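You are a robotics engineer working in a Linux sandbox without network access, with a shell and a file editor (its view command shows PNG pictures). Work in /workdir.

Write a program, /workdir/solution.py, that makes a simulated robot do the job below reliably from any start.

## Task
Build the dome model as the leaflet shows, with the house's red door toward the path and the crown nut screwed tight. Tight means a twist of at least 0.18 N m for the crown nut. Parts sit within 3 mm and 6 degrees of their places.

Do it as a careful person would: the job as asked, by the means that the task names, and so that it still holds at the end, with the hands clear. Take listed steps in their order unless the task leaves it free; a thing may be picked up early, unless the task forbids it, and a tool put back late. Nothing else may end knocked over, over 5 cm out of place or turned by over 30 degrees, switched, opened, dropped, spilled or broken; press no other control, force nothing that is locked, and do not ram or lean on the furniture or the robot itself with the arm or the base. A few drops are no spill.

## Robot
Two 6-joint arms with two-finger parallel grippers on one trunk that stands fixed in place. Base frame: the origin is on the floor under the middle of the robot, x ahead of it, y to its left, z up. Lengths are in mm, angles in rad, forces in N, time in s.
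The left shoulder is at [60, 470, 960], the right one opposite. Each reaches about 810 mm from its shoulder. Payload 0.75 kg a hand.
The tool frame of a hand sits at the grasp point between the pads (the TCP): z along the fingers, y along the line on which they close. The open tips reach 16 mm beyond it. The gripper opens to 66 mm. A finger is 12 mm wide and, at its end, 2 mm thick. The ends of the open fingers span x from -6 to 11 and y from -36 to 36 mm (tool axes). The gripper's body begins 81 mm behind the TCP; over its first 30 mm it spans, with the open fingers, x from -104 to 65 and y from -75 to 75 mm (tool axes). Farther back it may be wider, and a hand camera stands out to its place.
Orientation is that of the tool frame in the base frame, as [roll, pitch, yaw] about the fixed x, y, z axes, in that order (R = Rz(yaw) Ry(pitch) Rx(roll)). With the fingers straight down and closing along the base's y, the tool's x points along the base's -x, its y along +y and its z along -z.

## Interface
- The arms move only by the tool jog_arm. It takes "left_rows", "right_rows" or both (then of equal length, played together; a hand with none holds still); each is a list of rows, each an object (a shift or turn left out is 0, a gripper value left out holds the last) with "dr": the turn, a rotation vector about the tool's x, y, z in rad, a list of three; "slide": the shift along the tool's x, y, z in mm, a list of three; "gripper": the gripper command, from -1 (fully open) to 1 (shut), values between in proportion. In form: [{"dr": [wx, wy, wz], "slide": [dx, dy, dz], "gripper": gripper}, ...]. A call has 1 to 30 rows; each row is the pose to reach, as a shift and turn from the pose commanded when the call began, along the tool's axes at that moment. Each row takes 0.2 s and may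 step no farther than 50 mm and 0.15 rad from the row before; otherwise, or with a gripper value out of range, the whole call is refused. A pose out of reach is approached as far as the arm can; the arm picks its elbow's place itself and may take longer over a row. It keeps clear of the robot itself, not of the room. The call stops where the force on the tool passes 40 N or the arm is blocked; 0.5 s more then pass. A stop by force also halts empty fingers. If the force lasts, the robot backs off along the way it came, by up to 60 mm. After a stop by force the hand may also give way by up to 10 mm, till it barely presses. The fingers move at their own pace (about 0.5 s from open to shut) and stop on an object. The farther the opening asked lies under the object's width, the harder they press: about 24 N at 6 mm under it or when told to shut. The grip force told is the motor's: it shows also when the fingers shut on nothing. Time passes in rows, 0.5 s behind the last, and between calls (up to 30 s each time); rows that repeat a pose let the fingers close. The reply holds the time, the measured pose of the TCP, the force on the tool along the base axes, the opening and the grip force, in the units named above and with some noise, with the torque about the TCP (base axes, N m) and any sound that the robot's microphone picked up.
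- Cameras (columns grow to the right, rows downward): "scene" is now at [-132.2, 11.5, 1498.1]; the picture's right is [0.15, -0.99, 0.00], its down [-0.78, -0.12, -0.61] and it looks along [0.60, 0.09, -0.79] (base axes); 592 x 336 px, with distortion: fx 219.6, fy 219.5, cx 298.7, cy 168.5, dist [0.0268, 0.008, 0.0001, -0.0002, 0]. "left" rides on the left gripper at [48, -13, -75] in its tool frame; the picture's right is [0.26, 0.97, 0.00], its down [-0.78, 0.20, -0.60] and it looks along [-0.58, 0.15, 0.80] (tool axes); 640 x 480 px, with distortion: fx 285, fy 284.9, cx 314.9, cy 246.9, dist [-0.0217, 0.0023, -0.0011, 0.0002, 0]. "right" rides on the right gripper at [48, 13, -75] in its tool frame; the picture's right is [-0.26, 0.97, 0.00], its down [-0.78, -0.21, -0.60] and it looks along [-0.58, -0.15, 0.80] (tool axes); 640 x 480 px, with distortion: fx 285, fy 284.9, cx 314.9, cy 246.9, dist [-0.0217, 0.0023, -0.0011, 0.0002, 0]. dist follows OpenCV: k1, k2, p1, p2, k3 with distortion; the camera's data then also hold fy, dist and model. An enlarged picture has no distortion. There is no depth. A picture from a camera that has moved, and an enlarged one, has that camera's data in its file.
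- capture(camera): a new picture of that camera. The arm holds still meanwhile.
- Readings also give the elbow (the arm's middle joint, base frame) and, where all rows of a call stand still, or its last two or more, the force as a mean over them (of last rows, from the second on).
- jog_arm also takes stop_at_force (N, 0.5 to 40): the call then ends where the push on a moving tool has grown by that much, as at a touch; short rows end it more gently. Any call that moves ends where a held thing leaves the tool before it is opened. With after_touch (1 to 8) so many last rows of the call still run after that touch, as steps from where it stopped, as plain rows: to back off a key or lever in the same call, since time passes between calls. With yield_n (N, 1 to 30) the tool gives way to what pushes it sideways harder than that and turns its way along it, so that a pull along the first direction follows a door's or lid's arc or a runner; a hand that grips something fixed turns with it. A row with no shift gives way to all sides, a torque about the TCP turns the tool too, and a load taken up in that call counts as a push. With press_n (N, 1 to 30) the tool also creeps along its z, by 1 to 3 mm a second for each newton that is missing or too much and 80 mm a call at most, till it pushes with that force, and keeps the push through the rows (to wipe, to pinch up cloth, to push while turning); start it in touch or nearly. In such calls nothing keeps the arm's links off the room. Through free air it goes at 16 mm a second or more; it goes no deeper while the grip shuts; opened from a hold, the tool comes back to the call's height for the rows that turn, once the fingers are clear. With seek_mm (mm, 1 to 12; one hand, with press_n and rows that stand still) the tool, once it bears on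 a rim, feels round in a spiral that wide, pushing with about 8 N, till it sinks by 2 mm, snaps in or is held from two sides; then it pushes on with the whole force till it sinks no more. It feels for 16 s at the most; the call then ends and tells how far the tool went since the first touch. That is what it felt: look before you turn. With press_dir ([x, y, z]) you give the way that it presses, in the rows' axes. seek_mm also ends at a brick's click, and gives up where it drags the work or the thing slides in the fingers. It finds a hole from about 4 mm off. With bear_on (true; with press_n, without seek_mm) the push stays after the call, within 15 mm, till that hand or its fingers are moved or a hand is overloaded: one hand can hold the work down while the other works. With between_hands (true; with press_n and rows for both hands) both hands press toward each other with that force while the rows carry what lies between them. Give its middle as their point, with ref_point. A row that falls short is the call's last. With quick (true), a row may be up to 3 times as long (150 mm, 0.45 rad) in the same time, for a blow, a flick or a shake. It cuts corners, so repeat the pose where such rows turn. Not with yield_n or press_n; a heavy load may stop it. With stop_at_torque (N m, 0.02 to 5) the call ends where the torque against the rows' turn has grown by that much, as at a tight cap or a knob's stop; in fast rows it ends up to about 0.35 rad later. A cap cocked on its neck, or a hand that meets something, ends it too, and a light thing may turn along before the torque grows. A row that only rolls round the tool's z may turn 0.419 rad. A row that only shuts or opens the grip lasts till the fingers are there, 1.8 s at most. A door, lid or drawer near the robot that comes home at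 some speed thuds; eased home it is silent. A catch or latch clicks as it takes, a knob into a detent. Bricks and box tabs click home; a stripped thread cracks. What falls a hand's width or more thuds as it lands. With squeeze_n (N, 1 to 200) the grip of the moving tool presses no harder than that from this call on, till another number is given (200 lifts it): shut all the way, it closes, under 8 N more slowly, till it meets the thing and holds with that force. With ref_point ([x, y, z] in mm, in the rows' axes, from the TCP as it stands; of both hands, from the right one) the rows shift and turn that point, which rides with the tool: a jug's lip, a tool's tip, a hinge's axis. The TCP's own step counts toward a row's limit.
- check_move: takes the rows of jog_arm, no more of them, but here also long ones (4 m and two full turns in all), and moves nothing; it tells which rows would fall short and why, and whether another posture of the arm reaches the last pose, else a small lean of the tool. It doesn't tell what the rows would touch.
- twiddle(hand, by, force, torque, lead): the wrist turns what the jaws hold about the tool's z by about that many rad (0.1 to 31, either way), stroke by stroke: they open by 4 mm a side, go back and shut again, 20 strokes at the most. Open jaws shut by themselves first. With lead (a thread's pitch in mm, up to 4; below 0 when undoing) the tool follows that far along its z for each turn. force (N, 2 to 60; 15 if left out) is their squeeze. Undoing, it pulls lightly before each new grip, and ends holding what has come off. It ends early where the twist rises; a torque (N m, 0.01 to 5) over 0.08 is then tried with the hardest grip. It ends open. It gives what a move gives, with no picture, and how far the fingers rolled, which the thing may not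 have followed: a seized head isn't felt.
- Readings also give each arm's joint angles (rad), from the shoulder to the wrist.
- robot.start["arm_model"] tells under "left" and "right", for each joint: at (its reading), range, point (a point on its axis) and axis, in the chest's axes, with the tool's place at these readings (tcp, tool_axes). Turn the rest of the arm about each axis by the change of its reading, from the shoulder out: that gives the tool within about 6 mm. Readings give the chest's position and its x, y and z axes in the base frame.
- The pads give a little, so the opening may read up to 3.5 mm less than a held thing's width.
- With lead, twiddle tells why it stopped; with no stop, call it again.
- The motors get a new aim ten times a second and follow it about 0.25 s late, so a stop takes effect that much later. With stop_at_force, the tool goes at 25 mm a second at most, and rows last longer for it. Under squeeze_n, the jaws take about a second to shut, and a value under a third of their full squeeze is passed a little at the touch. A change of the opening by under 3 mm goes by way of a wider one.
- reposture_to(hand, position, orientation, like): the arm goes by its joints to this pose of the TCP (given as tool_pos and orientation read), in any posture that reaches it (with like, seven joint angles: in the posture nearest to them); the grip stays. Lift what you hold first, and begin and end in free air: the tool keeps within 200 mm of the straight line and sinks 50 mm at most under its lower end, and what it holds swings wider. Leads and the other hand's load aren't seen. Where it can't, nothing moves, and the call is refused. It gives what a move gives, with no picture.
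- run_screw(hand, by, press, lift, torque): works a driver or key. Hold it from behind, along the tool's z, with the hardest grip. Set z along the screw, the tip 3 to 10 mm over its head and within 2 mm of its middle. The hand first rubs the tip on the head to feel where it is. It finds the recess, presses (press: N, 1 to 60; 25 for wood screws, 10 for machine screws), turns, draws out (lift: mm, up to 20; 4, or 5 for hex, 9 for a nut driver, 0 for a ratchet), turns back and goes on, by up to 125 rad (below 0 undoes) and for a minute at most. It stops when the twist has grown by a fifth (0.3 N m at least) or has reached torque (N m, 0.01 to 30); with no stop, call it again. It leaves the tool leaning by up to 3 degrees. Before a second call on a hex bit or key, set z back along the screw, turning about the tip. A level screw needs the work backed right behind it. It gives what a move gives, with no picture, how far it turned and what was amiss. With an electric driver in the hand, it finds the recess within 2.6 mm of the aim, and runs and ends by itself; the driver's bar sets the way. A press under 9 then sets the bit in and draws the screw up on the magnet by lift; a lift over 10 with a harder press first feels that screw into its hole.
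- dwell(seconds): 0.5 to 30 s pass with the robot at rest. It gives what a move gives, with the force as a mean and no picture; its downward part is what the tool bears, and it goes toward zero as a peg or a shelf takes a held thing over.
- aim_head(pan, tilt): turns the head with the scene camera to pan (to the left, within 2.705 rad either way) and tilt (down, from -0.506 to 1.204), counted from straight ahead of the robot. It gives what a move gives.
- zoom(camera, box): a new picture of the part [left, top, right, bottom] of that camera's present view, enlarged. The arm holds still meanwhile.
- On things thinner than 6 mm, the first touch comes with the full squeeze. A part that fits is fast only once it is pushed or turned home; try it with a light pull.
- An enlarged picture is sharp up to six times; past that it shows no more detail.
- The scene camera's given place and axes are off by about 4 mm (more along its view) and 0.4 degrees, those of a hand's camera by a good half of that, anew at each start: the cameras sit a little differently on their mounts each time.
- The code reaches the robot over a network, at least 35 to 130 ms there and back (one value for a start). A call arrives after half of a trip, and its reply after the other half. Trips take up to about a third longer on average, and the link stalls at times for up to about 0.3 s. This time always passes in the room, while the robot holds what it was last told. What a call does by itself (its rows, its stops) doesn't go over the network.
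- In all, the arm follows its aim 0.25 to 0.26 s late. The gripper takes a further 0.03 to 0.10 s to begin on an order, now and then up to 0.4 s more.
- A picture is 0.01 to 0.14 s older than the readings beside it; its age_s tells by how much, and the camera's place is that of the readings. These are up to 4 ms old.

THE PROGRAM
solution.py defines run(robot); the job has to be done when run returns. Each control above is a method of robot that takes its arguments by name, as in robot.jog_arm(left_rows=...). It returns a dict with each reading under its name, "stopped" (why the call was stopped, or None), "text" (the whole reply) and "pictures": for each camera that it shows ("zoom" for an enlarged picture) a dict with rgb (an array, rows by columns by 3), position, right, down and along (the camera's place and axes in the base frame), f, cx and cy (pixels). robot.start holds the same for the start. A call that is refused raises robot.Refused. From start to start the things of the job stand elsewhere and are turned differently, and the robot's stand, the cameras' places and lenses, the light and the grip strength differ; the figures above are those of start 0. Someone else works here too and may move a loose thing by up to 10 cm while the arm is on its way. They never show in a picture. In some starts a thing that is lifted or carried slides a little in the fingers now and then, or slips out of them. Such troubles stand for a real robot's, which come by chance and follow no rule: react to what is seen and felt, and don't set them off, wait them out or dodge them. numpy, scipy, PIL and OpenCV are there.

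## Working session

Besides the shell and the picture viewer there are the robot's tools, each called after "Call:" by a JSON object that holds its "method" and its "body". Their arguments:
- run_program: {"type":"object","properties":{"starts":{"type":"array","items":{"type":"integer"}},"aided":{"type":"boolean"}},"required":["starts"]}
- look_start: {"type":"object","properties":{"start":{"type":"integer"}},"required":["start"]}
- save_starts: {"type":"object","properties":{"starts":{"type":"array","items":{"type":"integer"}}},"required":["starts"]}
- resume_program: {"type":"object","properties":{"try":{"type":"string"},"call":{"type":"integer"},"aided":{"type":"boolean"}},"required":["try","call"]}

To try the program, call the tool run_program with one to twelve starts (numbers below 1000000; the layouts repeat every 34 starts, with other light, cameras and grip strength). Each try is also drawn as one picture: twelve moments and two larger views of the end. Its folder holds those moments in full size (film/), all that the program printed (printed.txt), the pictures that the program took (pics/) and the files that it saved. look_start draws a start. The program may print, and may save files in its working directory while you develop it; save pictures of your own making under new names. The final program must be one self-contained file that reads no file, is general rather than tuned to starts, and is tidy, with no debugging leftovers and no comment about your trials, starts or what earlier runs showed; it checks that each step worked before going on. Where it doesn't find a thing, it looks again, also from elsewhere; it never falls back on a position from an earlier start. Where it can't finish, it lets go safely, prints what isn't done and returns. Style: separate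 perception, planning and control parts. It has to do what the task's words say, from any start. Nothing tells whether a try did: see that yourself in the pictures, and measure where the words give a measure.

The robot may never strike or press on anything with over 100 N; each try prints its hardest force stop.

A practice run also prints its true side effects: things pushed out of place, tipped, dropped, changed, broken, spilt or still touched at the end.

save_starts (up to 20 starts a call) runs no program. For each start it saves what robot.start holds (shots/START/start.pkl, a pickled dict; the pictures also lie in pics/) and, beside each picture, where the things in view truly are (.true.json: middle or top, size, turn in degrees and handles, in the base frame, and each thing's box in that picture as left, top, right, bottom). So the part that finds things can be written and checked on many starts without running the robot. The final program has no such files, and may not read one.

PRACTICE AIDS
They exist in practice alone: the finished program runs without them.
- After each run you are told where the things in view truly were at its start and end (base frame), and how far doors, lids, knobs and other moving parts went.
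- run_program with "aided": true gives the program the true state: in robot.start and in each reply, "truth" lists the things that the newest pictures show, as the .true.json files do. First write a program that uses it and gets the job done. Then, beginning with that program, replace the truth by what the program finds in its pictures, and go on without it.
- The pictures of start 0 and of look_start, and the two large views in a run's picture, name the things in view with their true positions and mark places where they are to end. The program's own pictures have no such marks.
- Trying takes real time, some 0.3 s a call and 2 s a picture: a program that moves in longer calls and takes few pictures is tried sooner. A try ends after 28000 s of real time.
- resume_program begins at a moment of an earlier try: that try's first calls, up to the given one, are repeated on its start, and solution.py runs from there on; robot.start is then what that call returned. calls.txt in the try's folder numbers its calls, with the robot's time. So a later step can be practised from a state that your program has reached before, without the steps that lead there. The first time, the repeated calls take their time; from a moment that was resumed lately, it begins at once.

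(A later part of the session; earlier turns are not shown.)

Call:
{"method": "run_program", "body": {"starts": [8,3,13,9]}}

```text
start 8: the program crashed; ended at 262 s after 155 calls; force stops 0; side effects: none; picture: runs/019_start8/film.png
truly, at the start (base frame, mm): plywood rib middle [495.0, 500.0, 818.0], turned 180.0 degrees; plywood rib middle [495.0, 463.0, 818.0], turned 180.0 degrees; plywood rib middle [495.0, 426.0, 818.0], turned 180.0 degrees; plywood rib middle [495.0, 389.0, 818.0], turned 180.0 degrees; plywood rib middle [495.0, 352.0, 818.0], turned 180.0 degrees; plywood rib middle [495.0, 315.0, 818.0], turned 180.0 degrees; model tree middle [403.0, 308.0, 770.0], turned -65.0 degrees; model tree middle [311.0, 322.0, 779.0], turned -115.0 degrees; dome mast middle [353.0, 566.0, 816.0], turned 150.0 degrees; model house middle [359.0, -291.0, 756.0], turned 33.0 degrees; house roof middle [333.0, -127.0, 753.0], turned 17.0 degrees; pink hoop middle [555.0, -284.0, 746.0], turned 77.0 degrees; crown nut middle [525.0, -104.0, 748.0], turned 13.0 degrees; round turf base middle [420.0, 100.0, 761.0], turned -90.0 degrees; leaflet middle [744.0, 128.0, 873.0], turned -83.0 degrees
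truly, at the end (base frame, mm): plywood rib middle [495.0, 500.0, 818.0], turned 180.0 degrees; plywood rib middle [495.0, 463.0, 818.0], turned 180.0 degrees; plywood rib middle [495.0, 426.0, 818.0], turned 180.0 degrees; plywood rib middle [495.0, 389.0, 818.0], turned 180.0 degrees; plywood rib middle [495.0, 352.0, 818.0], turned 180.0 degrees; plywood rib middle [495.0, 315.0, 818.0], turned 180.0 degrees; model tree middle [453.0, 45.0, 788.0], turned -95.0 degrees; model tree middle [452.0, 157.0, 788.0], turned -132.0 degrees; dome mast middle [419.0, 101.0, 834.0], turned -150.0 degrees; model house middle [358.0, 100.0, 774.0], turned -90.0 degrees; house roof middle [358.0, 100.0, 796.0], turned 90.0 degrees; pink hoop middle [555.0, -284.0, 746.0], turned 77.0 degrees; round turf base middle [419.0, 101.0, 761.0], turned -90.0 degrees; leaflet middle [744.0, 128.0, 873.0], turned -83.0 degrees
st:0.23/166 cam [ 0.37  0.23  0.11  0.03 -0.   -0.02]
   hover [-2.2  -1.36 27.97 -0.24  0.13 -0.04] stray 2.6 [0.2, -0.9, 4.9]
   hover [-0.75 -1.68 27.12  0.05  0.02  0.17] stray 1.9 [0.5, -0.7, 2.2]
   hover [ 0.28 -0.88 26.72 -0.06 -0.    0.1 ] stray 0.9 [0.2, -0.8, 2.6]
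   entered [ 0.75  1.19 25.85  0.48  0.78 -0.77] stray 1.5 [-3.9, 3.3, 12.0]
   rocked [ 1.44 -0.29 18.91 -0.79 -0.17 -0.43] stray 1.5 [-0.8, 2.1, -0.8]
   lowered [ 0.79  0.66  4.23  0.16  0.32 -0.31] stray 1.1 [-5.3, 5.0, 11.9]
   rocked [ 0.8   0.51  4.15 -0.    0.03 -0.42] stray 1.0 [-2.6, 2.6, 10.1]
   [143] look left: base:0.68/288 mast:0.36/92 cam [-0.31  0.22  0.04  0.    0.   -0.04]
   [144] look right: base:0.68/246 mast:0.21/165 cam [ 0.61  0.06 -0.2   0.01  0.02 -0.02]
   seen [ 2.42 -2.9   2.19 -2.99 -1.12 -0.34] stray 3.8 [-2.6, 2.6, 10.1]
   lowered [ 1.33 -0.41  1.59 -0.11  0.27 -0.01] stray 1.4 [-5.7, 2.5, 9.0]
   rocked [ 0.52  0.63  1.58 -0.02  0.48 -0.68] stray 0.9 [-5.5, 5.3, 12.3]
   [147] look left: base:0.67/277 mast:0.41/96 cam [-0.23  0.37  0.05 -0.03 -0.   -0.  ]
   [148] look right: base:0.69/243 mast:0.18/168 cam [ 0.72  0.04 -0.14  0.    0.01 -0.01]
   seen [-0.06  0.09  0.49 -1.32  0.5   0.02] stray 0.1 [-5.5, 5.3, 12.3]
   [151] look left: base:0.69/287 mast:0.62/120 cam [-0.08  0.31  0.1  -0.   -0.02 -0.02]
   [152] look right: base:0.64/248 mast:0.22/164 cam [ 0.7   0.2   0.05 -0.01  0.01 -0.01]
   placed [-0.02  0.08  0.71 -0.07  0.25 -0.29] (0.7894210155847348, 0.38664511065120444)
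== checkpoint 152 mast
===== rib330
step pick 2.20 left [-33.12   0.    95.47] 6.0 1.3s
   [155] look left: base:0.50/251 rack:0.56/206 mast:0.50/50 rib:0.65/55 rib:0.58/49 rib:0.24/49 rib:0.44/49 rib:0.64/35 tree:0.71/28 tree:0.63/26 rib:0.57/18 house:0.32/10 cam [ 0.38  0.04  0.75 -0.03  0.01 -0.02]
Traceback (most recent call last):
  File "solution.py", line 2268, in run
    do_part(S,place,done); checkpoint(robot,(S,done),place.name)
    ~~~~~~~^^^^^^^^^^^^^^
  File "solution.py", line 2246, in do_part
    if step.kind=='pick': S.pick_up(th,step.hold)
                          ~~~~~~~~~^^^^^^^^^^^^^^
  File "solution.py", line 1985, in pick_up
    raise Setback(f"the {thing.shape.name} is not where it was")
<run_path>.Setback: the rib is not where it was

start 3: the program crashed; ended at 532 s after 331 calls; force stops 0; side effects: none; picture: runs/019_start3/film.png
truly, at the start (base frame, mm): plywood rib middle [645.0, 400.0, 818.0], turned -180.0 degrees; plywood rib middle [645.0, 363.0, 818.0], turned -180.0 degrees; plywood rib middle [645.0, 326.0, 818.0], turned -180.0 degrees; plywood rib middle [645.0, 289.0, 818.0], turned -180.0 degrees; plywood rib middle [645.0, 252.0, 818.0], turned -180.0 degrees; plywood rib middle [645.0, 215.0, 818.0], turned -180.0 degrees; model tree middle [545.0, 293.0, 770.0], turned 172.0 degrees; model tree middle [549.0, 194.0, 770.0], turned -164.0 degrees; dome mast middle [636.0, 521.0, 816.0], turned 146.0 degrees; model house middle [486.0, -495.0, 756.0], turned 4.0 degrees; house roof middle [414.0, -268.0, 753.0], turned 119.0 degrees; pink hoop middle [588.0, -303.0, 746.0], turned -90.0 degrees; crown nut middle [416.0, -402.0, 748.0], turned -17.0 degrees; round turf base middle [570.0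, 0.0, 761.0], turned -90.0 degrees
truly, at the end (base frame, mm): plywood rib middle [645.0, 400.0, 818.0], turned -180.0 degrees; plywood rib middle [645.0, 363.0, 818.0], turned -180.0 degrees; plywood rib middle [645.0, 326.0, 818.0], turned -180.0 degrees; plywood rib middle [645.0, 289.0, 818.0], turned -180.0 degrees; plywood rib middle [645.0, 252.0, 818.0], turned -180.0 degrees; plywood rib middle [627.0, -33.0, 827.0], turned -31.0 degrees; model tree middle [602.0, 56.0, 788.0], turned 97.0 degrees; model tree middle [602.0, -56.0, 788.0], turned 176.0 degrees; dome mast middle [569.0, 0.0, 834.0], turned 150.0 degrees; model house middle [507.0, 0.0, 774.0], turned -90.0 degrees; house roof middle [508.0, 1.0, 796.0], turned -90.0 degrees; pink hoop middle [588.0, -303.0, 746.0], turned -90.0 degrees; crown nut middle [416.0, -402.0, 748.0], turned -17.0 degrees; round turf base middle [569.0, 0.0, 761.0], turned -90.0 degrees; leaflet middle [908.0, -100.0, 873.0], turned -86.0 degrees
.65/123 mast:0.23/90 cam [ 1.21 -0.85  0.09 -0.02 -0.02 -0.01]
   [312] look left: base:0.62/266 rib:0.57/124 mast:0.38/74 cam [ 2.21 -1.13  0.1   0.    0.02  0.07]
   seen [-0.61  0.27  9.08  1.25  1.97 -0.47] stray 1.4 [3.4, 1.6, -1.0]
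   lowered [-0.41  3.19  7.55  1.38  1.78 -0.83] stray 3.2 [-7.2, -5.6, 8.6]
   rocked [-2.8  -3.13  4.18 -0.9   0.33 -0.43] stray 4.2 [0.0, 0.1, -1.7]
   [315] look right: base:0.71/224 rib:0.66/121 mast:0.47/89 cam [ 1.33 -0.47  0.11 -0.08 -0.06  0.07]
   [316] look left: base:0.63/260 rib:0.63/119 mast:0.33/75 cam [ 1.9  -1.1   0.31 -0.03 -0.02 -0.01]
   seen [ 0.35  0.68  5.57  0.49 -0.86  0.79] stray 1.3 [0.0, 0.1, -1.7]
   lowered [-0.59  2.34  1.35  0.27  0.11 -0.21] stray 2.4 [-7.9, -5.9, 5.7]
   rocked [-1.67  1.54  0.58 -0.03 -0.18  0.28] stray 2.3 [-3.5, -1.6, 6.7]
   [319] look right: base:0.71/237 rib:0.65/115 mast:0.21/97 cam [ 0.83 -1.1   0.08  0.   -0.01  0.  ]
   [320] look left: base:0.65/266 rib:0.65/126 mast:0.31/73 cam [ 1.96 -1.3   0.13  0.01 -0.02  0.02]
   seen [ 0.41  0.4   2.   -0.87 -1.14  0.06] stray 1.7 [-3.5, -1.6, 6.7]
   [323] look right: base:0.62/287 mast:0.51/119 rib:0.65/118 cam [ 1.06 -0.83  0.07 -0.04  0.01 -0.02]
   [324] look left: base:0.64/248 mast:0.51/109 rib:0.62/104 cam [ 1.83 -1.29  0.24 -0.    0.02 -0.05]
   placed [-0.66  0.47  2.12  1.16  0.2  -0.82] (2.3325407384470433, 1.4438409698905494)
== checkpoint 324 rib330
===== rib30
step pick 4.86 left [-13.81   0.    68.9 ] 6.0 0.8s
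   [327] look left: rack:0.62/277 base:0.69/102 rib:0.47/81 rib:0.68/78 rib:0.60/76 rib:0.66/71 rib:0.69/63 cam [ 0.02  0.1   0.44 -0.02  0.02 -0.29]
   [330] look left: rib:0.33/82 cam [ 0.54 -0.04  0.43 -0.    0.    0.  ]
Traceback (most recent call last):
  File "solution.py", line 2268, in run
    do_part(S,place,done); checkpoint(robot,(S,done),place.name)
    ~~~~~~~^^^^^^^^^^^^^^
  File "solution.py", line 2246, in do_part
    if step.kind=='pick': S.pick_up(th,step.hold)
                          ~~~~~~~~~^^^^^^^^^^^^^^
  File "solution.py", line 1986, in pick_up
    self.close_on(hand, thing, hold)
    ~~~~~~~~~~~~~^^^^^^^^^^^^^^^^^^^
  File "solution.py", line 1972, in close_on
    raise Setback(f"lost sight of the {thing.shape.name}")
<run_path>.Setback: lost sight of the rib

start 13: the program crashed; ended at 416 s after 235 calls; force stops 0; side effects: dm rib5 is still touched; picture: runs/019_start13/film.png
truly, at the start (base frame, mm): plywood rib middle [545.0, 400.0, 818.0], turned 180.0 degrees; plywood rib middle [545.0, 363.0, 818.0], turned 180.0 degrees; plywood rib middle [545.0, 326.0, 818.0], turned 180.0 degrees; plywood rib middle [545.0, 289.0, 818.0], turned 180.0 degrees; plywood rib middle [545.0, 252.0, 818.0], turned 180.0 degrees; plywood rib middle [545.0, 215.0, 818.0], turned 180.0 degrees; model tree middle [290.0, 287.0, 770.0], turned -145.0 degrees; model tree middle [419.0, 458.0, 770.0], turned 156.0 degrees; dome mast middle [340.0, 213.0, 816.0], turned 137.0 degrees; model house middle [289.0, -279.0, 756.0], turned 82.0 degrees; house roof middle [282.0, -126.0, 753.0], turned -92.0 degrees; pink hoop middle [482.0, -320.0, 746.0], turned 87.0 degrees; crown nut middle [347.0, -480.0, 748.0], turned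 78.0 degrees; round turf base middle [470.0, 0.0, 761.0], turned -90.0 degrees
truly, at the end (base frame, mm): plywood rib middle [545.0, 400.0, 818.0], turned 180.0 degrees; plywood rib middle [545.0, 363.0, 818.0], turned 180.0 degrees; plywood rib middle [545.0, 326.0, 818.0], turned 180.0 degrees; plywood rib middle [545.0, 289.0, 818.0], turned 180.0 degrees; plywood rib middle [528.0, 32.0, 874.0], turned 29.0 degrees; plywood rib middle [529.0, -33.0, 827.0], turned -30.0 degrees; model tree middle [503.0, -56.0, 788.0], turned -75.0 degrees; model tree middle [503.0, 56.0, 788.0], turned 164.0 degrees; dome mast middle [470.0, 0.0, 834.0], turned 90.0 degrees; model house middle [409.0, 0.0, 774.0], turned -90.0 degrees; house roof middle [409.0, 1.0, 796.0], turned 90.0 degrees; pink hoop middle [482.0, -320.0, 746.0], turned 87.0 degrees; crown nut middle [347.0, -480.0, 748.0], turned 78.0 degrees; round turf base middle [470.0, 0.0, 761.0], turned -90.0 degrees; leaflet middle [787.0, 8.0, 873.0], turned -90.0 degrees
.12  0.   53.86] 6.0 1.0s
   [205] look left: rack:0.59/303 base:0.63/200 rib:0.67/75 rib:0.69/65 rib:0.59/58 rib:0.66/57 rib:0.52/48 mast:0.46/36 tree:0.54/34 cam [ 1.08 -1.73 -0.21  0.05  0.2  -0.19]
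   [208] look left: rib:0.52/98 cam [ 0.56 -1.62  0.53 -0.13 -0.01  0.02]
   home_in [ 0.09 -0.04  0.11  0.14  0.13 -0.17] 0.05360804242121375
   grip 5.0 6.0 23.3
   [212] look left: rib:0.53/85 cam [ 0.9  -1.45  0.03 -0.02  0.01 -0.  ]
   in hand [0.52 0.77 0.64 0.46 0.42 0.19]
step hand over 4.09 right [-59.     0.   115.69] 6.0 0.2s
   [216] look left: rib:0.57/85 cam [-0.25 -0.82 -0.13  0.    0.01  0.01]
   [221] look right: base:0.61/154 rack:0.66/122 mast:0.54/98 rib:0.46/67 rib:0.53/45 roof:0.60/26 tree:0.56/17 tree:0.50/12 house:0.56/9 cam [-0.73  0.98 -0.55 -0.27  0.02  0.02]
   [224] look right: rib:0.42/74 cam [-0.58 -0.59  0.02  0.02  0.01 -0.01]
   home_in [ 1.13  0.03  0.97 -0.15  0.31 -0.11] 0.4762877580262037
   grip 5.2 6.0 23.1
   [229] look right: rib:0.43/70 cam [-0.83 -0.11  0.22 -0.01 -0.01  0.  ]
   in hand [ 1.47  0.28 -1.21 -0.34 -0.    0.31]
step set in 2.21 0.2s
   [232] look right: base:0.68/214 rib:0.46/72 cam [-0.79  0.07 -0.05  0.08 -0.16 -0.07]
   [235] look left: base:0.56/260 mast:0.52/74 rack:0.69/56 hoop:0.66/50 rib:0.37/41 rib:0.57/26 tree:0.65/20 tree:0.72/16 cam [ 1.32 -1.5   0.23  0.05 -0.15 -0.18]
Traceback (most recent call last):
  File "solution.py", line 2268, in run
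    do_part(S,place,done); checkpoint(robot,(S,done),place.name)
    ~~~~~~~^^^^^^^^^^^^^^
  File "solution.py", line 2249, in do_part
    else: Insertion(S,S.hands[hold.side],place,step.at).run(); break
          ~~~~~~~~~~~~~~~~~~~~~~~~~~~~~~~~~~~~~~~~~~~~~~~~~^^
  File "solution.py", line 2155, in run
    hand.glide(self.tool(place.entry + 20), learn=not attempt)
    ~~~~~~~~~~^^^^^^^^^^^^^^^^^^^^^^^^^^^^^^^^^^^^^^^^^^^^^^^^
  File "solution.py", line 1770, in glide
    self.follow([between(start, T, 1 - distance / (length + 1e-6)) for distance in left[::-1]], **options)
    ~~~~~~~~~~~^^^^^^^^^^^^^^^^^^^^^^^^^^^^^^^^^^^^^^^^^^^^^^^^^^^^^^^^^^^^^^^^^^^^^^^^^^^^^^^^^^^^^^^^^^^
  File "solution.py", line 1750, in follow
    raise Setback(f"the {self.side} arm does not reach there")
<run_path>.Setback: the right arm does not reach there

start 9: the program crashed; ended at 685 s after 425 calls; force stops 0; side effects: dm rib4 is still touched; picture: runs/019_start9/film.png
truly, at the start (base frame, mm): plywood rib middle [595.0, 350.0, 818.0], turned 180.0 degrees; plywood rib middle [595.0, 313.0, 818.0], turned 180.0 degrees; plywood rib middle [595.0, 276.0, 818.0], turned 180.0 degrees; plywood rib middle [595.0, 239.0, 818.0], turned 180.0 degrees; plywood rib middle [595.0, 202.0, 818.0], turned 180.0 degrees; plywood rib middle [595.0, 165.0, 818.0], turned 180.0 degrees; model tree middle [346.0, 279.0, 770.0], turned 123.0 degrees; model tree middle [337.0, 43.0, 770.0], turned -68.0 degrees; dome mast middle [402.0, 433.0, 816.0], turned -100.0 degrees; model house middle [376.0, -569.0, 756.0], turned -15.0 degrees; house roof middle [367.0, -427.0, 753.0], turned -74.0 degrees; pink hoop middle [582.0, -397.0, 746.0], turned 101.0 degrees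; crown nut middle [373.0, -315.0, 748.0], turned -39.0 degrees; round turf base middle [520.0, -50.0, 761.0], turned -90.0 degrees
truly, at the end (base frame, mm): plywood rib middle [595.0, 350.0, 818.0], turned 180.0 degrees; plywood rib middle [595.0, 313.0, 818.0], turned 180.0 degrees; plywood rib middle [595.0, 276.0, 818.0], turned 180.0 degrees; plywood rib middle [401.0, -3.0, 939.0], turned -177.0 degrees; plywood rib middle [578.0, -15.0, 827.0], turned 31.0 degrees; plywood rib middle [578.0, -83.0, 827.0], turned -30.0 degrees; model tree middle [552.0, 7.0, 788.0], turned -62.0 degrees; model tree middle [553.0, -105.0, 788.0], turned -104.0 degrees; dome mast middle [519.0, -49.0, 834.0], turned -29.0 degrees; model house middle [458.0, -50.0, 774.0], turned -90.0 degrees; house roof middle [458.0, -50.0, 796.0], turned 90.0 degrees; pink hoop middle [582.0, -397.0, 746.0], turned 101.0 degrees; crown nut middle [373.0, -315.0, 748.0], turned -39.0 degrees; round turf base middle [519.0, -49.0, 761.0], turned -90.0 degrees
1  -0.16 -0.01 -0.01 -0.01]
   seen [-0.72  0.86  9.05  0.55  1.9   0.53] stray 1.1 [0.8, -1.1, -0.8]
   lowered [ 1.74 -2.69  8.48 -0.99  1.08  0.79] stray 3.2 [-10.0, 9.3, 11.7]
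   rocked [ 0.68  0.96 10.32 -0.23  1.24  0.97] stray 1.2 [3.9, -2.3, -2.8]
   [402] look left: base:0.59/209 rib:0.53/123 mast:0.28/34 cam [ 0.85 -0.88  0.25  0.02  0.01 -0.01]
   [403] look right: base:0.66/225 rib:0.50/60 cam [ 0.12 -0.11 -0.13 -0.01 -0.    0.  ]
   seen [ 0.29 -0.31 10.29  0.55  1.17  0.22] stray 1.5 [3.9, -2.3, -2.8]
   [406] look left: base:0.51/278 mast:0.34/95 rib:0.11/83 cam [ 0.61 -0.64 -0.16 -0.    0.    0.  ]
   [407] look right: base:0.55/294 mast:0.46/101 rib:0.10/86 cam [ 0.11 -0.12 -0.02 -0.02  0.02  0.01]
   placed [ 0.56 -0.31 10.25  0.56  2.68 -0.03] (13.149663799259265, 2.7485821630038942)
== checkpoint 407 rib30
===== rib270
step pick 1.87 left [-45.35   0.   106.49] 6.0 1.0s
   [410] look left: rack:0.60/322 base:0.52/100 rib:0.62/84 rib:0.62/83 rib:0.48/79 rib:0.68/67 rib:0.17/17 cam [ 0.31 -0.2   1.15  0.09  0.03 -0.02]
   [413] look left: rib:0.41/89 cam [-0.29 -0.08 -0.2  -0.02 -0.03 -0.03]
   home_in [ 0.4   0.7  -0.58  0.02  0.02 -0.26] 0.4521735278393035
   grip 5.0 6.0 33.5
   [417] look left: rib:0.39/75 cam [ 0.1   0.77 -0.34  0.01  0.01  0.01]
   in hand [ 0.03  0.57  0.88  0.01 -0.28 -0.21]
step hand over 1.67 right [-2.58  0.   38.03] 6.0 0.6s
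   [419] look left: rib:0.23/81 cam [-0.06 -0.33  0.18 -0.    0.   -0.  ]
   [420] look left: rib:0.09/64 cam [-0.  0. -0. -0. -0. -0.]
   [425] look right: base:0.60/306 rack:0.62/242 hoop:0.78/160 mast:0.47/54 rib:0.28/45 roof:0.46/23 tree:0.58/21 tree:0.61/22 house:0.23/18 nut:0.64/14 cam [ 0.95  0.32  0.54 -0.05 -0.06  0.05]
Traceback (most recent call last):
  File "solution.py", line 2268, in run
    do_part(S,place,done); checkpoint(robot,(S,done),place.name)
    ~~~~~~~^^^^^^^^^^^^^^
  File "solution.py", line 2247, in do_part
    elif step.kind=='hand over': S.hand_over(S.hands[hold.side],step.hold,step.at)
                                 ~~~~~~~~~~~^^^^^^^^^^^^^^^^^^^^^^^^^^^^^^^^^^^^^^
  File "solution.py", line 2007, in hand_over
    raise Setback(f"the {taker.side} hand does not see the {thing.shape.name}")
<run_path>.Setback: the right hand does not see the rib
```

```bash
cd /workdir; ls; wc -l src/*.py dev/*.py ex/*.py; cat dev/mk.sh; cat src/a_math.py src/b_mesh.py src/c_shapes.py
```

```text
__pycache__
dev
ex
pics
runs
shots
solution.py
src
start0
   126 src/a_math.py
   128 src/b_mesh.py
   154 src/c_shapes.py
    75 src/d_arm.py
   212 src/e_view.py
   364 src/f_belief.py
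   205 src/h_space.py
   316 src/i_grasps.py
    45 src/i_views.py
   171 src/j_motion.py
   352 src/k_skills.py
    18 dev/chk_body.py
    39 dev/errmodel.py
   102 dev/ex_base.py
    17 dev/fine.py
    22 dev/fine2.py
    23 dev/fit_base.py
    16 dev/fit_base2.py
    28 dev/fit_finger.py
    49 dev/fit_finger2.py
    46 dev/fit_parts.py
    45 dev/fit_parts2.py
    17 dev/fit_strip.py
    23 dev/fitplay.py
    60 dev/harness.py
    22 dev/jlog.py
    18 dev/kin0.py
    68 dev/lib.py
    37 dev/lib2.py
    13 dev/mont.py
    16 dev/quant.py
    27 dev/r_tmp.py
    27 dev/replay7.py
    42 dev/world.py
    16 ex/common.py
    25 ex/dither.py
    43 ex/e1.py
    15 ex/e2.py
    39 ex/e3.py
    25 ex/e4.py
  3086 total
#!/bin/bash
# usage: mk.sh experiment.py  -> solution.py = src + experiment
cd /workdir; python3 - "$@" <<'P'
import sys,glob
parts=[open(f).read().rstrip('\n')+'\n' for f in sorted(glob.glob('src/*.py'))+sys.argv[1:]]
open('solution.py','w').write('\n\n'.join(parts))
P
python3 -m py_compile solution.py && wc -l solution.py
"""Builds the dome model: house, roof, trees, mast, ribs, hoop and crown nut.

The file has four parts: geometry (frames, shapes, the arm), perception (fitting
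the shapes to pictures), planning (grasps and paths) and control (moves and the job).
Lengths are in mm, angles in rad, poses are 4 x 4 matrices in the robot's base frame.
"""
import functools
import itertools
import re

import cv2
import numpy as np
from scipy.spatial import ConvexHull, cKDTree
from scipy.spatial.transform import Rotation

cv2.setNumThreads(1)

# =============================================================================
# Geometry: frames
# =============================================================================

DEG = np.pi / 180
UP = np.array([0.0, 0.0, 1.0])


def norm(v):
    return float(np.linalg.norm(v))


def unit(v):
    v = np.asarray(v, float)
    return v / (np.linalg.norm(v, axis=-1, keepdims=True) + 1e-12)


def wrap(angle, period=2 * np.pi):
    return (angle + period / 2) % period - period / 2


def skew(v):
    return np.array([[0.0, -v[2], v[1]], [v[2], 0.0, -v[0]], [-v[1], v[0], 0.0]])


def rot(w):
    """Rotation matrix of a rotation vector."""
    angle = norm(w)
    if angle < 1e-12:
        return np.eye(3)
    k = skew(np.asarray(w, float) / angle)
    return np.eye(3) + np.sin(angle) * k + (1 - np.cos(angle)) * (k @ k)


def rotvec(R):
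    """Rotation vector of a rotation matrix."""
    w = 0.5 * np.array([R[2, 1] - R[1, 2], R[0, 2] - R[2, 0], R[1, 0] - R[0, 1]])
    sine, cosine = norm(w), 0.5 * (R[0, 0] + R[1, 1] + R[2, 2] - 1)
    if cosine < -0.99:
        return Rotation.from_matrix(R[:3, :3]).as_rotvec()
    return w if sine < 1e-9 else w * np.arctan2(sine, cosine) / sine


def rot_y(a):
    c, s = np.cos(a), np.sin(a)
    return np.array([[c, 0.0, s], [0.0, 1.0, 0.0], [-s, 0.0, c]])


def rot_z(a):
    c, s = np.cos(a), np.sin(a)
    return np.array([[c, -s, 0.0], [s, c, 0.0], [0.0, 0.0, 1.0]])


def pose(p=(0, 0, 0), R=None):
    T = np.eye(4)
    T[:3, 3] = p
    if R is not None:
        T[:3, :3] = R
    return T


def inv(T):
    return pose(-T[:3, :3].T @ T[:3, 3], T[:3, :3].T)


def apply(T, points):
    return np.asarray(points, float) @ T[:3, :3].T + T[:3, 3]


def from_twist(d):
    """Pose of a shift d[:3] and a turn d[3:]."""
    return pose(d[:3], rot(d[3:]))


def to_twist(T):
    return np.concatenate([T[:3, 3], rotvec(T)])


def adjoint(T):
    """Takes a twist in the frame T to the same twist in the frame that T is given in."""
    A = np.zeros((6, 6))
    A[:3, :3] = A[3:, 3:] = T[:3, :3]
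    A[:3, 3:] = skew(T[:3, 3]) @ T[:3, :3]
    return A


def shifted(T, shift):
    """The pose T, moved along the base axes."""
    return pose(T[:3, 3] + shift, T[:3, :3])


def yaw_of(T):
    return np.arctan2(T[1, 0] - T[0, 1], T[0, 0] + T[1, 1])


def lean_of(T):
    """Angle between the z axis of T and the vertical."""
    return np.arccos(np.clip(T[2, 2], -1, 1))


def heading(angle):
    return np.array([np.cos(angle), np.sin(angle), 0.0])


def turn_between(a, b):
    """The shortest rotation that takes direction a to direction b."""
    axis = np.cross(a, b)
    return rot(unit(axis) * np.arctan2(norm(axis), np.dot(a, b)))


# =============================================================================
# Geometry: shapes
# =============================================================================

# Rough colour of each material where it faces up, with the table as grey (150, 150, 150).
COLOURS = {
    "table": (150, 150, 150), "turf": (88, 112, 66), "wood": (215, 165, 105),
    "orange": (225, 122, 58), "bark": (98, 74, 58), "steel": (142, 142, 142),
    "sand": (225, 205, 155), "leaf": (72, 145, 68), "yellow": (225, 180, 60),
    "red": (178, 68, 60), "glass": (75, 72, 64), "tile": (135, 82, 58),
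    "pink": (230, 95, 135), "brass": (210, 155, 50), "plate": (62, 62, 64),
    "hole": (25, 22, 20), "robot": (38, 38, 38), "finger": (38, 38, 38),
}
MATERIALS = list(COLOURS)
PALETTE = np.array([COLOURS[m] for m in MATERIALS], float)


class Mesh:
    """Convex flat faces, counter-clockwise from outside, each of one material."""

    def __init__(self):
        self.points, self.faces, self.materials = [], [], []

    def loft(self, rings, material, bottom=False, top=False):
        """Joins rings of points by quads; material is a name, or one name for each band."""
        start, n = len(self.points), len(rings[0])
        names = [material] * (len(rings) - 1) if isinstance(material, str) else material
        for ring in rings:
            self.points.extend(np.asarray(ring, float))
        for i, name in enumerate(names):
            a, b = start + i * n, start + (i + 1) * n
            for j in range(n):
                k = (j + 1) % n
                self.add_face([a + j, a + k, b + k, b + j], name)
        if bottom:
            self.add_face(range(start + n - 1, start - 1, -1), names[0])
        if top:
            last = start + (len(rings) - 1) * n
            self.add_face(range(last, last + n), top if isinstance(top, str) else names[-1])
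        return self

    def box(self, low, high, material):
        size, at = np.subtract(high, low), np.add(high, low) / 2
        return self.loft([rectangle(size[0], size[1], z, at) for z in (low[2], high[2])], material, True, True)

    def lathe(self, profile, material, n=24, at=(0, 0), bottom=False, top=False):
        """Turns a list of (radius, height) about the vertical."""
        return self.loft([circle(r, z, n, at) for r, z in profile], material, bottom, top)

    def socket(self, outline, wall, floor, top, material, T=np.eye(4), chamfer=1.5):
        """A wall round a hole with a chamfer; outline(margin, height) gives the hole grown by a margin."""
        rings = outline(wall, floor), outline(wall, top), outline(chamfer, top), outline(0, top - chamfer), outline(0, floor)
        return self.loft([apply(T, ring) for ring in rings], material)

    def patch(self, corners, material):
        start = len(self.points)
        self.points.extend(np.asarray(corners, float))
        self.add_face(range(start, start + len(corners)), material)
        return self

    def add_face(self, corners, material):
        self.faces.append(np.array(list(corners)))
        self.materials.append(MATERIALS.index(material))

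    def done(self):
        """Works out the normals and the edges."""
        self.points, self.materials = np.array(self.points), np.array(self.materials)
        self.normals = unit([np.cross(self.points[f], self.points[np.roll(f, -1)]).sum(0) for f in self.faces])
        self.centres = np.array([self.points[f].mean(0) for f in self.faces])
        owners = {}
        for i, face in enumerate(self.faces):
            for a, b in zip(face, np.roll(face, -1)):
                owners.setdefault((min(a, b), max(a, b)), []).append(i)
        self.edges = np.array(list(owners))
        self.edge_faces = np.array([(f[0], f[-1]) for f in owners.values()])
        f, g = self.edge_faces.T
        self.sharp = ((f == g) | (self.materials[f] != self.materials[g])
                      | ((self.normals[f] * self.normals[g]).sum(1) < np.cos(32 * DEG)))
        return self


def surface_points(mesh, spacing):
    """Points all over the faces of a mesh, about so far apart."""
    points = [mesh.points]
    for a, b in mesh.points[mesh.edges[mesh.sharp]]:
        points.append(np.linspace(a, b, int(norm(b - a) / spacing * 1.5) + 2))
    for face in mesh.faces:
        corners = mesh.points[face]
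        for b, c in zip(corners[1:], corners[2:]):
            n = int(max(norm(b - corners[0]), norm(c - corners[0]), norm(c - b)) / spacing) + 1
            i, j = np.triu_indices(n + 1)
            points.append(corners[0] + np.outer(i / n, b - corners[0]) + np.outer(1 - j / n, c - corners[0]))
    return thinned(np.concatenate(points), spacing)


def thinned(points, spacing):
    """The first of the points in each cell of a grid."""
    cells = np.floor(points / spacing + 0.37) @ (1.0, 1e4, 1e8)
    return points[np.unique(cells, return_index=True)[1]]


def circle(radius, z, n=24, at=(0, 0), phase=0.0):
    a = phase + np.arange(n) * 2 * np.pi / n
    return np.c_[at[0] + radius * np.cos(a), at[1] + radius * np.sin(a), np.full(n, z)]


def hexagon(across_flats, z, at=(0, 0)):
    """A hexagon with corners on the x axis."""
    return circle(across_flats / np.sqrt(3), z, 6, at)


def rectangle(length, width, z, at=(0, 0)):
    x, y = length / 2, width / 2
    return np.array([[x, -y, z], [x, y, z], [-x, y, z], [-x, -y, z]]) + [at[0], at[1], 0]



def round_hole(radius):
    return lambda margin, z: circle(radius + margin, z, 20)


def hex_hole(across_flats):
    return lambda margin, z: hexagon(across_flats + 2 * margin, z)


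def square_hole(length, width):
    return lambda margin, z: rectangle(length + 2 * margin, width + 2 * margin, z)
# The model's measures. Heights of the base count from the table, those of a part from its underside.
TURF, BASE_RADIUS, PLATE = 18.0, 145.0, 9.0
FRAME_AT, TREE_AT = (-62.0, 0.0), ((33.0, 56.0), (33.0, -56.0))
RIB_RADIUS, RIB_INNER, RIB_OUTER, RIB_CENTRE = 118.0, 111.0, 125.0, 13.5
RIB_TURNS = np.arange(30, 360, 60) * DEG
RACK_PITCH = 37.0
RACK_PLATES = (((-24.8, -117), (112.2, 150.7)), ((-138.7, -107.5), (-89.9, 111.1)))


def base_mesh():
    """The round base; its path points along -x."""
    mesh = Mesh().lathe([(BASE_RADIUS, 0), (BASE_RADIUS, TURF), (140, TURF)], "wood", 72, top="turf")
    mesh.socket(hex_hole(16.8), 4, TURF, 42, "orange")
    for turn in RIB_TURNS:
        mesh.socket(square_hole(14.8, 6.8), 4, TURF, 32, "orange", pose(RIB_RADIUS * heading(turn), rot_z(turn)))
    for at in TREE_AT:
        mesh.socket(round_hole(4.4), 3.6, TURF, 30.5, "bark", pose((*at, 0)))
    mesh.socket(square_hole(34.8, 46.8), 3, TURF, 23.5, "steel", pose((*FRAME_AT, 0)))
    z = TURF + 0.3
    return mesh.patch([[-82.5, 7.6, z], [-139, 14, z], [-139, -14, z], [-82.5, -7.6, z]], "sand").done()


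def rack_mesh():
    """The rack, with the holder strip before it. The ribs stand along its y axis, their tops toward +x."""
    mesh = Mesh()
    for low, high in RACK_PLATES:
        mesh.box((*low, 0), (*high, PLATE), "plate")
    mesh.box((91.3, -107.2, 119.5), (103.3, 107.2, 129.6), "wood")
    for y in (-102.5, 102.5):
        mesh.box((91.3, y - 4.3, PLATE), (103.3, y + 4.3, 119.5), "wood")
    for k in range(6):
        mesh.socket(square_hole(15.5, 7.5), 4, PLATE, 20.5, "steel", pose((0, (k - 2.5) * RACK_PITCH, 0)))
    for y in (82.1, 22.1):
        mesh.socket(round_hole(4.8), 4, PLATE, 20.5, "steel", pose((-114.3, y, 0)))
    return mesh.socket(hex_hole(18), 4, PLATE, 25, "steel", pose((-114.3, -55.2, 0))).done()


def house_mesh():
    """The house; its door is on the side that faces -y."""
    outline = square_hole(38.8, 26.8)
    rings = [outline(3.6, 0), outline(3.6, 32), outline(1.5, 32), outline(0, 30.5), outline(0, 25)]
    mesh = Mesh().loft(rings, "yellow", True, True)
    for x0, x1, z0, z1, material in ((-5.5, 5.5, 7, 25.5, "red"), (10.3, 18.4, 16.2, 24.3, "glass"),
                                     (-18.4, -10.3, 16.2, 24.3, "glass")):
        mesh.patch([[x0, -17.3, z0], [x1, -17.3, z0], [x1, -17.3, z1], [x0, -17.3, z1]], material)
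    return mesh.done()


def roof_mesh():
    def gable(x):
        return [[x, -20, 6.5], [x, 20, 6.5], [x, 20, 11], [x, 1, 26], [x, -1, 26], [x, -20, 11]]
    mesh = Mesh().loft([gable(-25), gable(25)], "tile", True, True)
    return mesh.loft([rectangle(38, 26, 0), rectangle(38, 26, 6.5)], "tile", True).done()


def tree_mesh():
    profile = [(4, 0), (4, 26), (9, 26), (13, 32.5), (13, 46.5), (9.3, 55.3), (3, 61)]
    return Mesh().lathe(profile, ["bark"] + ["leaf"] * 5, 20, bottom=True, top=True).done()


def mast_mesh():
    """The mast; the wedges between the slots of its hub stand over the corners of its foot."""
    def wedge(gap, z):
        half = 30 * DEG - np.arcsin(gap / 26.7)
        return np.array([[2 * gap, 0, z]] + [26.7 * heading(a) + z * UP for a in np.linspace(-half, half, 4)])
    mesh = Mesh().loft([hexagon(13, 0), hexagon(16, 3), hexagon(16, 27.5)], "orange", True, True)
    mesh.lathe([(6.9, 27.5), (6.9, 118)], "wood", 20)
    mesh.lathe([(27, 118), (27, 122)], "orange", 36, bottom=True, top=True)
    mesh.lathe([(9.5, 122), (9.5, 135)], "orange", 20, top=True)
    mesh.lathe([(3, 135), (3, 149.5), (2, 151)], "steel", 12, top=True)
    for k in range(6):
        T = pose(R=rot_z(k * 60 * DEG))
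        mesh.loft([apply(T, wedge(*at)) for at in ((3.3, 122), (3.3, 131), (5.1, 135.5))], "orange", top=True)
    return mesh.done()


def rib_point(radius, angle):
    """A point in the plane of a rib, whose origin is under its foot and whose x points away from the mast."""
    return np.array([radius * np.cos(angle) - RIB_RADIUS, 0.0, RIB_CENTRE + radius * np.sin(angle)])


def rib_mesh():
    knob, ledge = 24.3 * DEG, 34.3 * DEG
    cuts = [(np.array([-7.0, 0, 0]), np.array([7.0, 0, 0]))]
    cuts += [(rib_point(RIB_INNER, a), rib_point(RIB_OUTER, a)) for a in np.linspace(0, knob, 6)]
    cuts.append((rib_point(RIB_INNER, (knob + ledge) / 2), np.array([-3.0, 0, rib_point(RIB_OUTER, ledge)[2]])))
    cuts += [(rib_point(RIB_INNER, a), rib_point(RIB_OUTER, b))
             for a, b in np.linspace((ledge, ledge), np.arccos([10.5 / RIB_INNER, 10.5 / RIB_OUTER]), 11)]
    half = np.array([0, 3.0, 0])
    return Mesh().loft([[o - half, o + half, i + half, i - half] for i, o in cuts], "wood", True, True).done()


def hoop_mesh():
    return Mesh().lathe([(104.7, 0), (112, 0), (112, 12), (104.7, 12), (104.7, 0)], "pink", 72).done()


def nut_mesh():
    profile = [(3.3, 0), (19, 0), (19, 4), (12.9, 4), (12.9, 16), (3.3, 16), (3.3, 0)]
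    return Mesh().lathe(profile, ["brass"] * 5 + ["hole"], 30).done()


class Shape:
    """A kind of thing. It looks the same after 1 / symmetry of a turn about z (0: after any turn)."""

    def __init__(self, name, mesh, material, symmetry):
        self.name, self.mesh, self.material, self.symmetry = name, mesh, material, symmetry
        self.cloud = surface_points(mesh, 4.0)
        self.centre = (mesh.points.min(0) + mesh.points.max(0)) / 2
        self.radius = float(np.linalg.norm(mesh.points - self.centre, axis=1).max())


BASE = Shape("base", base_mesh(), "turf", 1)
RACK = Shape("rack", rack_mesh(), "plate", 1)
HOUSE = Shape("house", house_mesh(), "yellow", 1)
ROOF = Shape("roof", roof_mesh(), "tile", 2)
TREE = Shape("tree", tree_mesh(), "leaf", 0)
MAST = Shape("mast", mast_mesh(), "orange", 6)
RIB = Shape("rib", rib_mesh(), "wood", 1)
HOOP = Shape("hoop", hoop_mesh(), "pink", 0)
NUT = Shape("nut", nut_mesh(), "brass", 0)


def finger_mesh(sign):
    """One finger in the tool's frame, with its inner tip at y = 0."""
    cuts = ((-78, -15, 22, 8, 26), (-60, -15, 22, 8, 26), (-59, -27, 27, 8, 25.7), (-50, -26.4, 29, 7.2, 25.7),
            (-39, -22.3, 22, 6, 25.7), (-33.8, -20.3, 18.4, 5.5, 23.4), (15.6, -1.85, 8.75, 0.23, 1.08))
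    rings = [np.array([[x1, y0, z], [x1, y1, z], [x0, y1, z], [x0, y0, z]], float) for z, x0, x1, y0, y1 in cuts]
    rings = [ring[::sign] * (1, sign, 1) for ring in rings]
    return Mesh().loft(rings, ["robot"] * 5 + ["finger"], True, True).done()


FINGERS = {sign: finger_mesh(sign) for sign in (1, -1)}
PAD = np.array([3.0, 0.0, 9.0])

# Boxes round the rest of a hand, in the tool's frame: rails, bracket, rear camera, wrist.
HAND_BOXES = (((-24, -75, -112), (22, 75, -77)), ((-66, -22, -135), (28, 22, -88)),
              ((-107, -25, -140), (-60, 25, -88)), ((-30, -32, -215), (30, 32, -108)))


def camera_box(side):
    y = -13 if side == "left" else 13
    return (20, y - 13, -92), (63, y + 13, -61)


def boxes_mesh(boxes):
    mesh = Mesh()
    for low, high in boxes:
        mesh.box(low, high, "robot")
    return mesh.done()


HAND_MESH = boxes_mesh(HAND_BOXES)
CAMERA_MESH = {side: boxes_mesh([camera_box(side)]) for side in ("left", "right")}
LINK_MESH = boxes_mesh([((-28, -34, -20), (28, 34, 320))])
```

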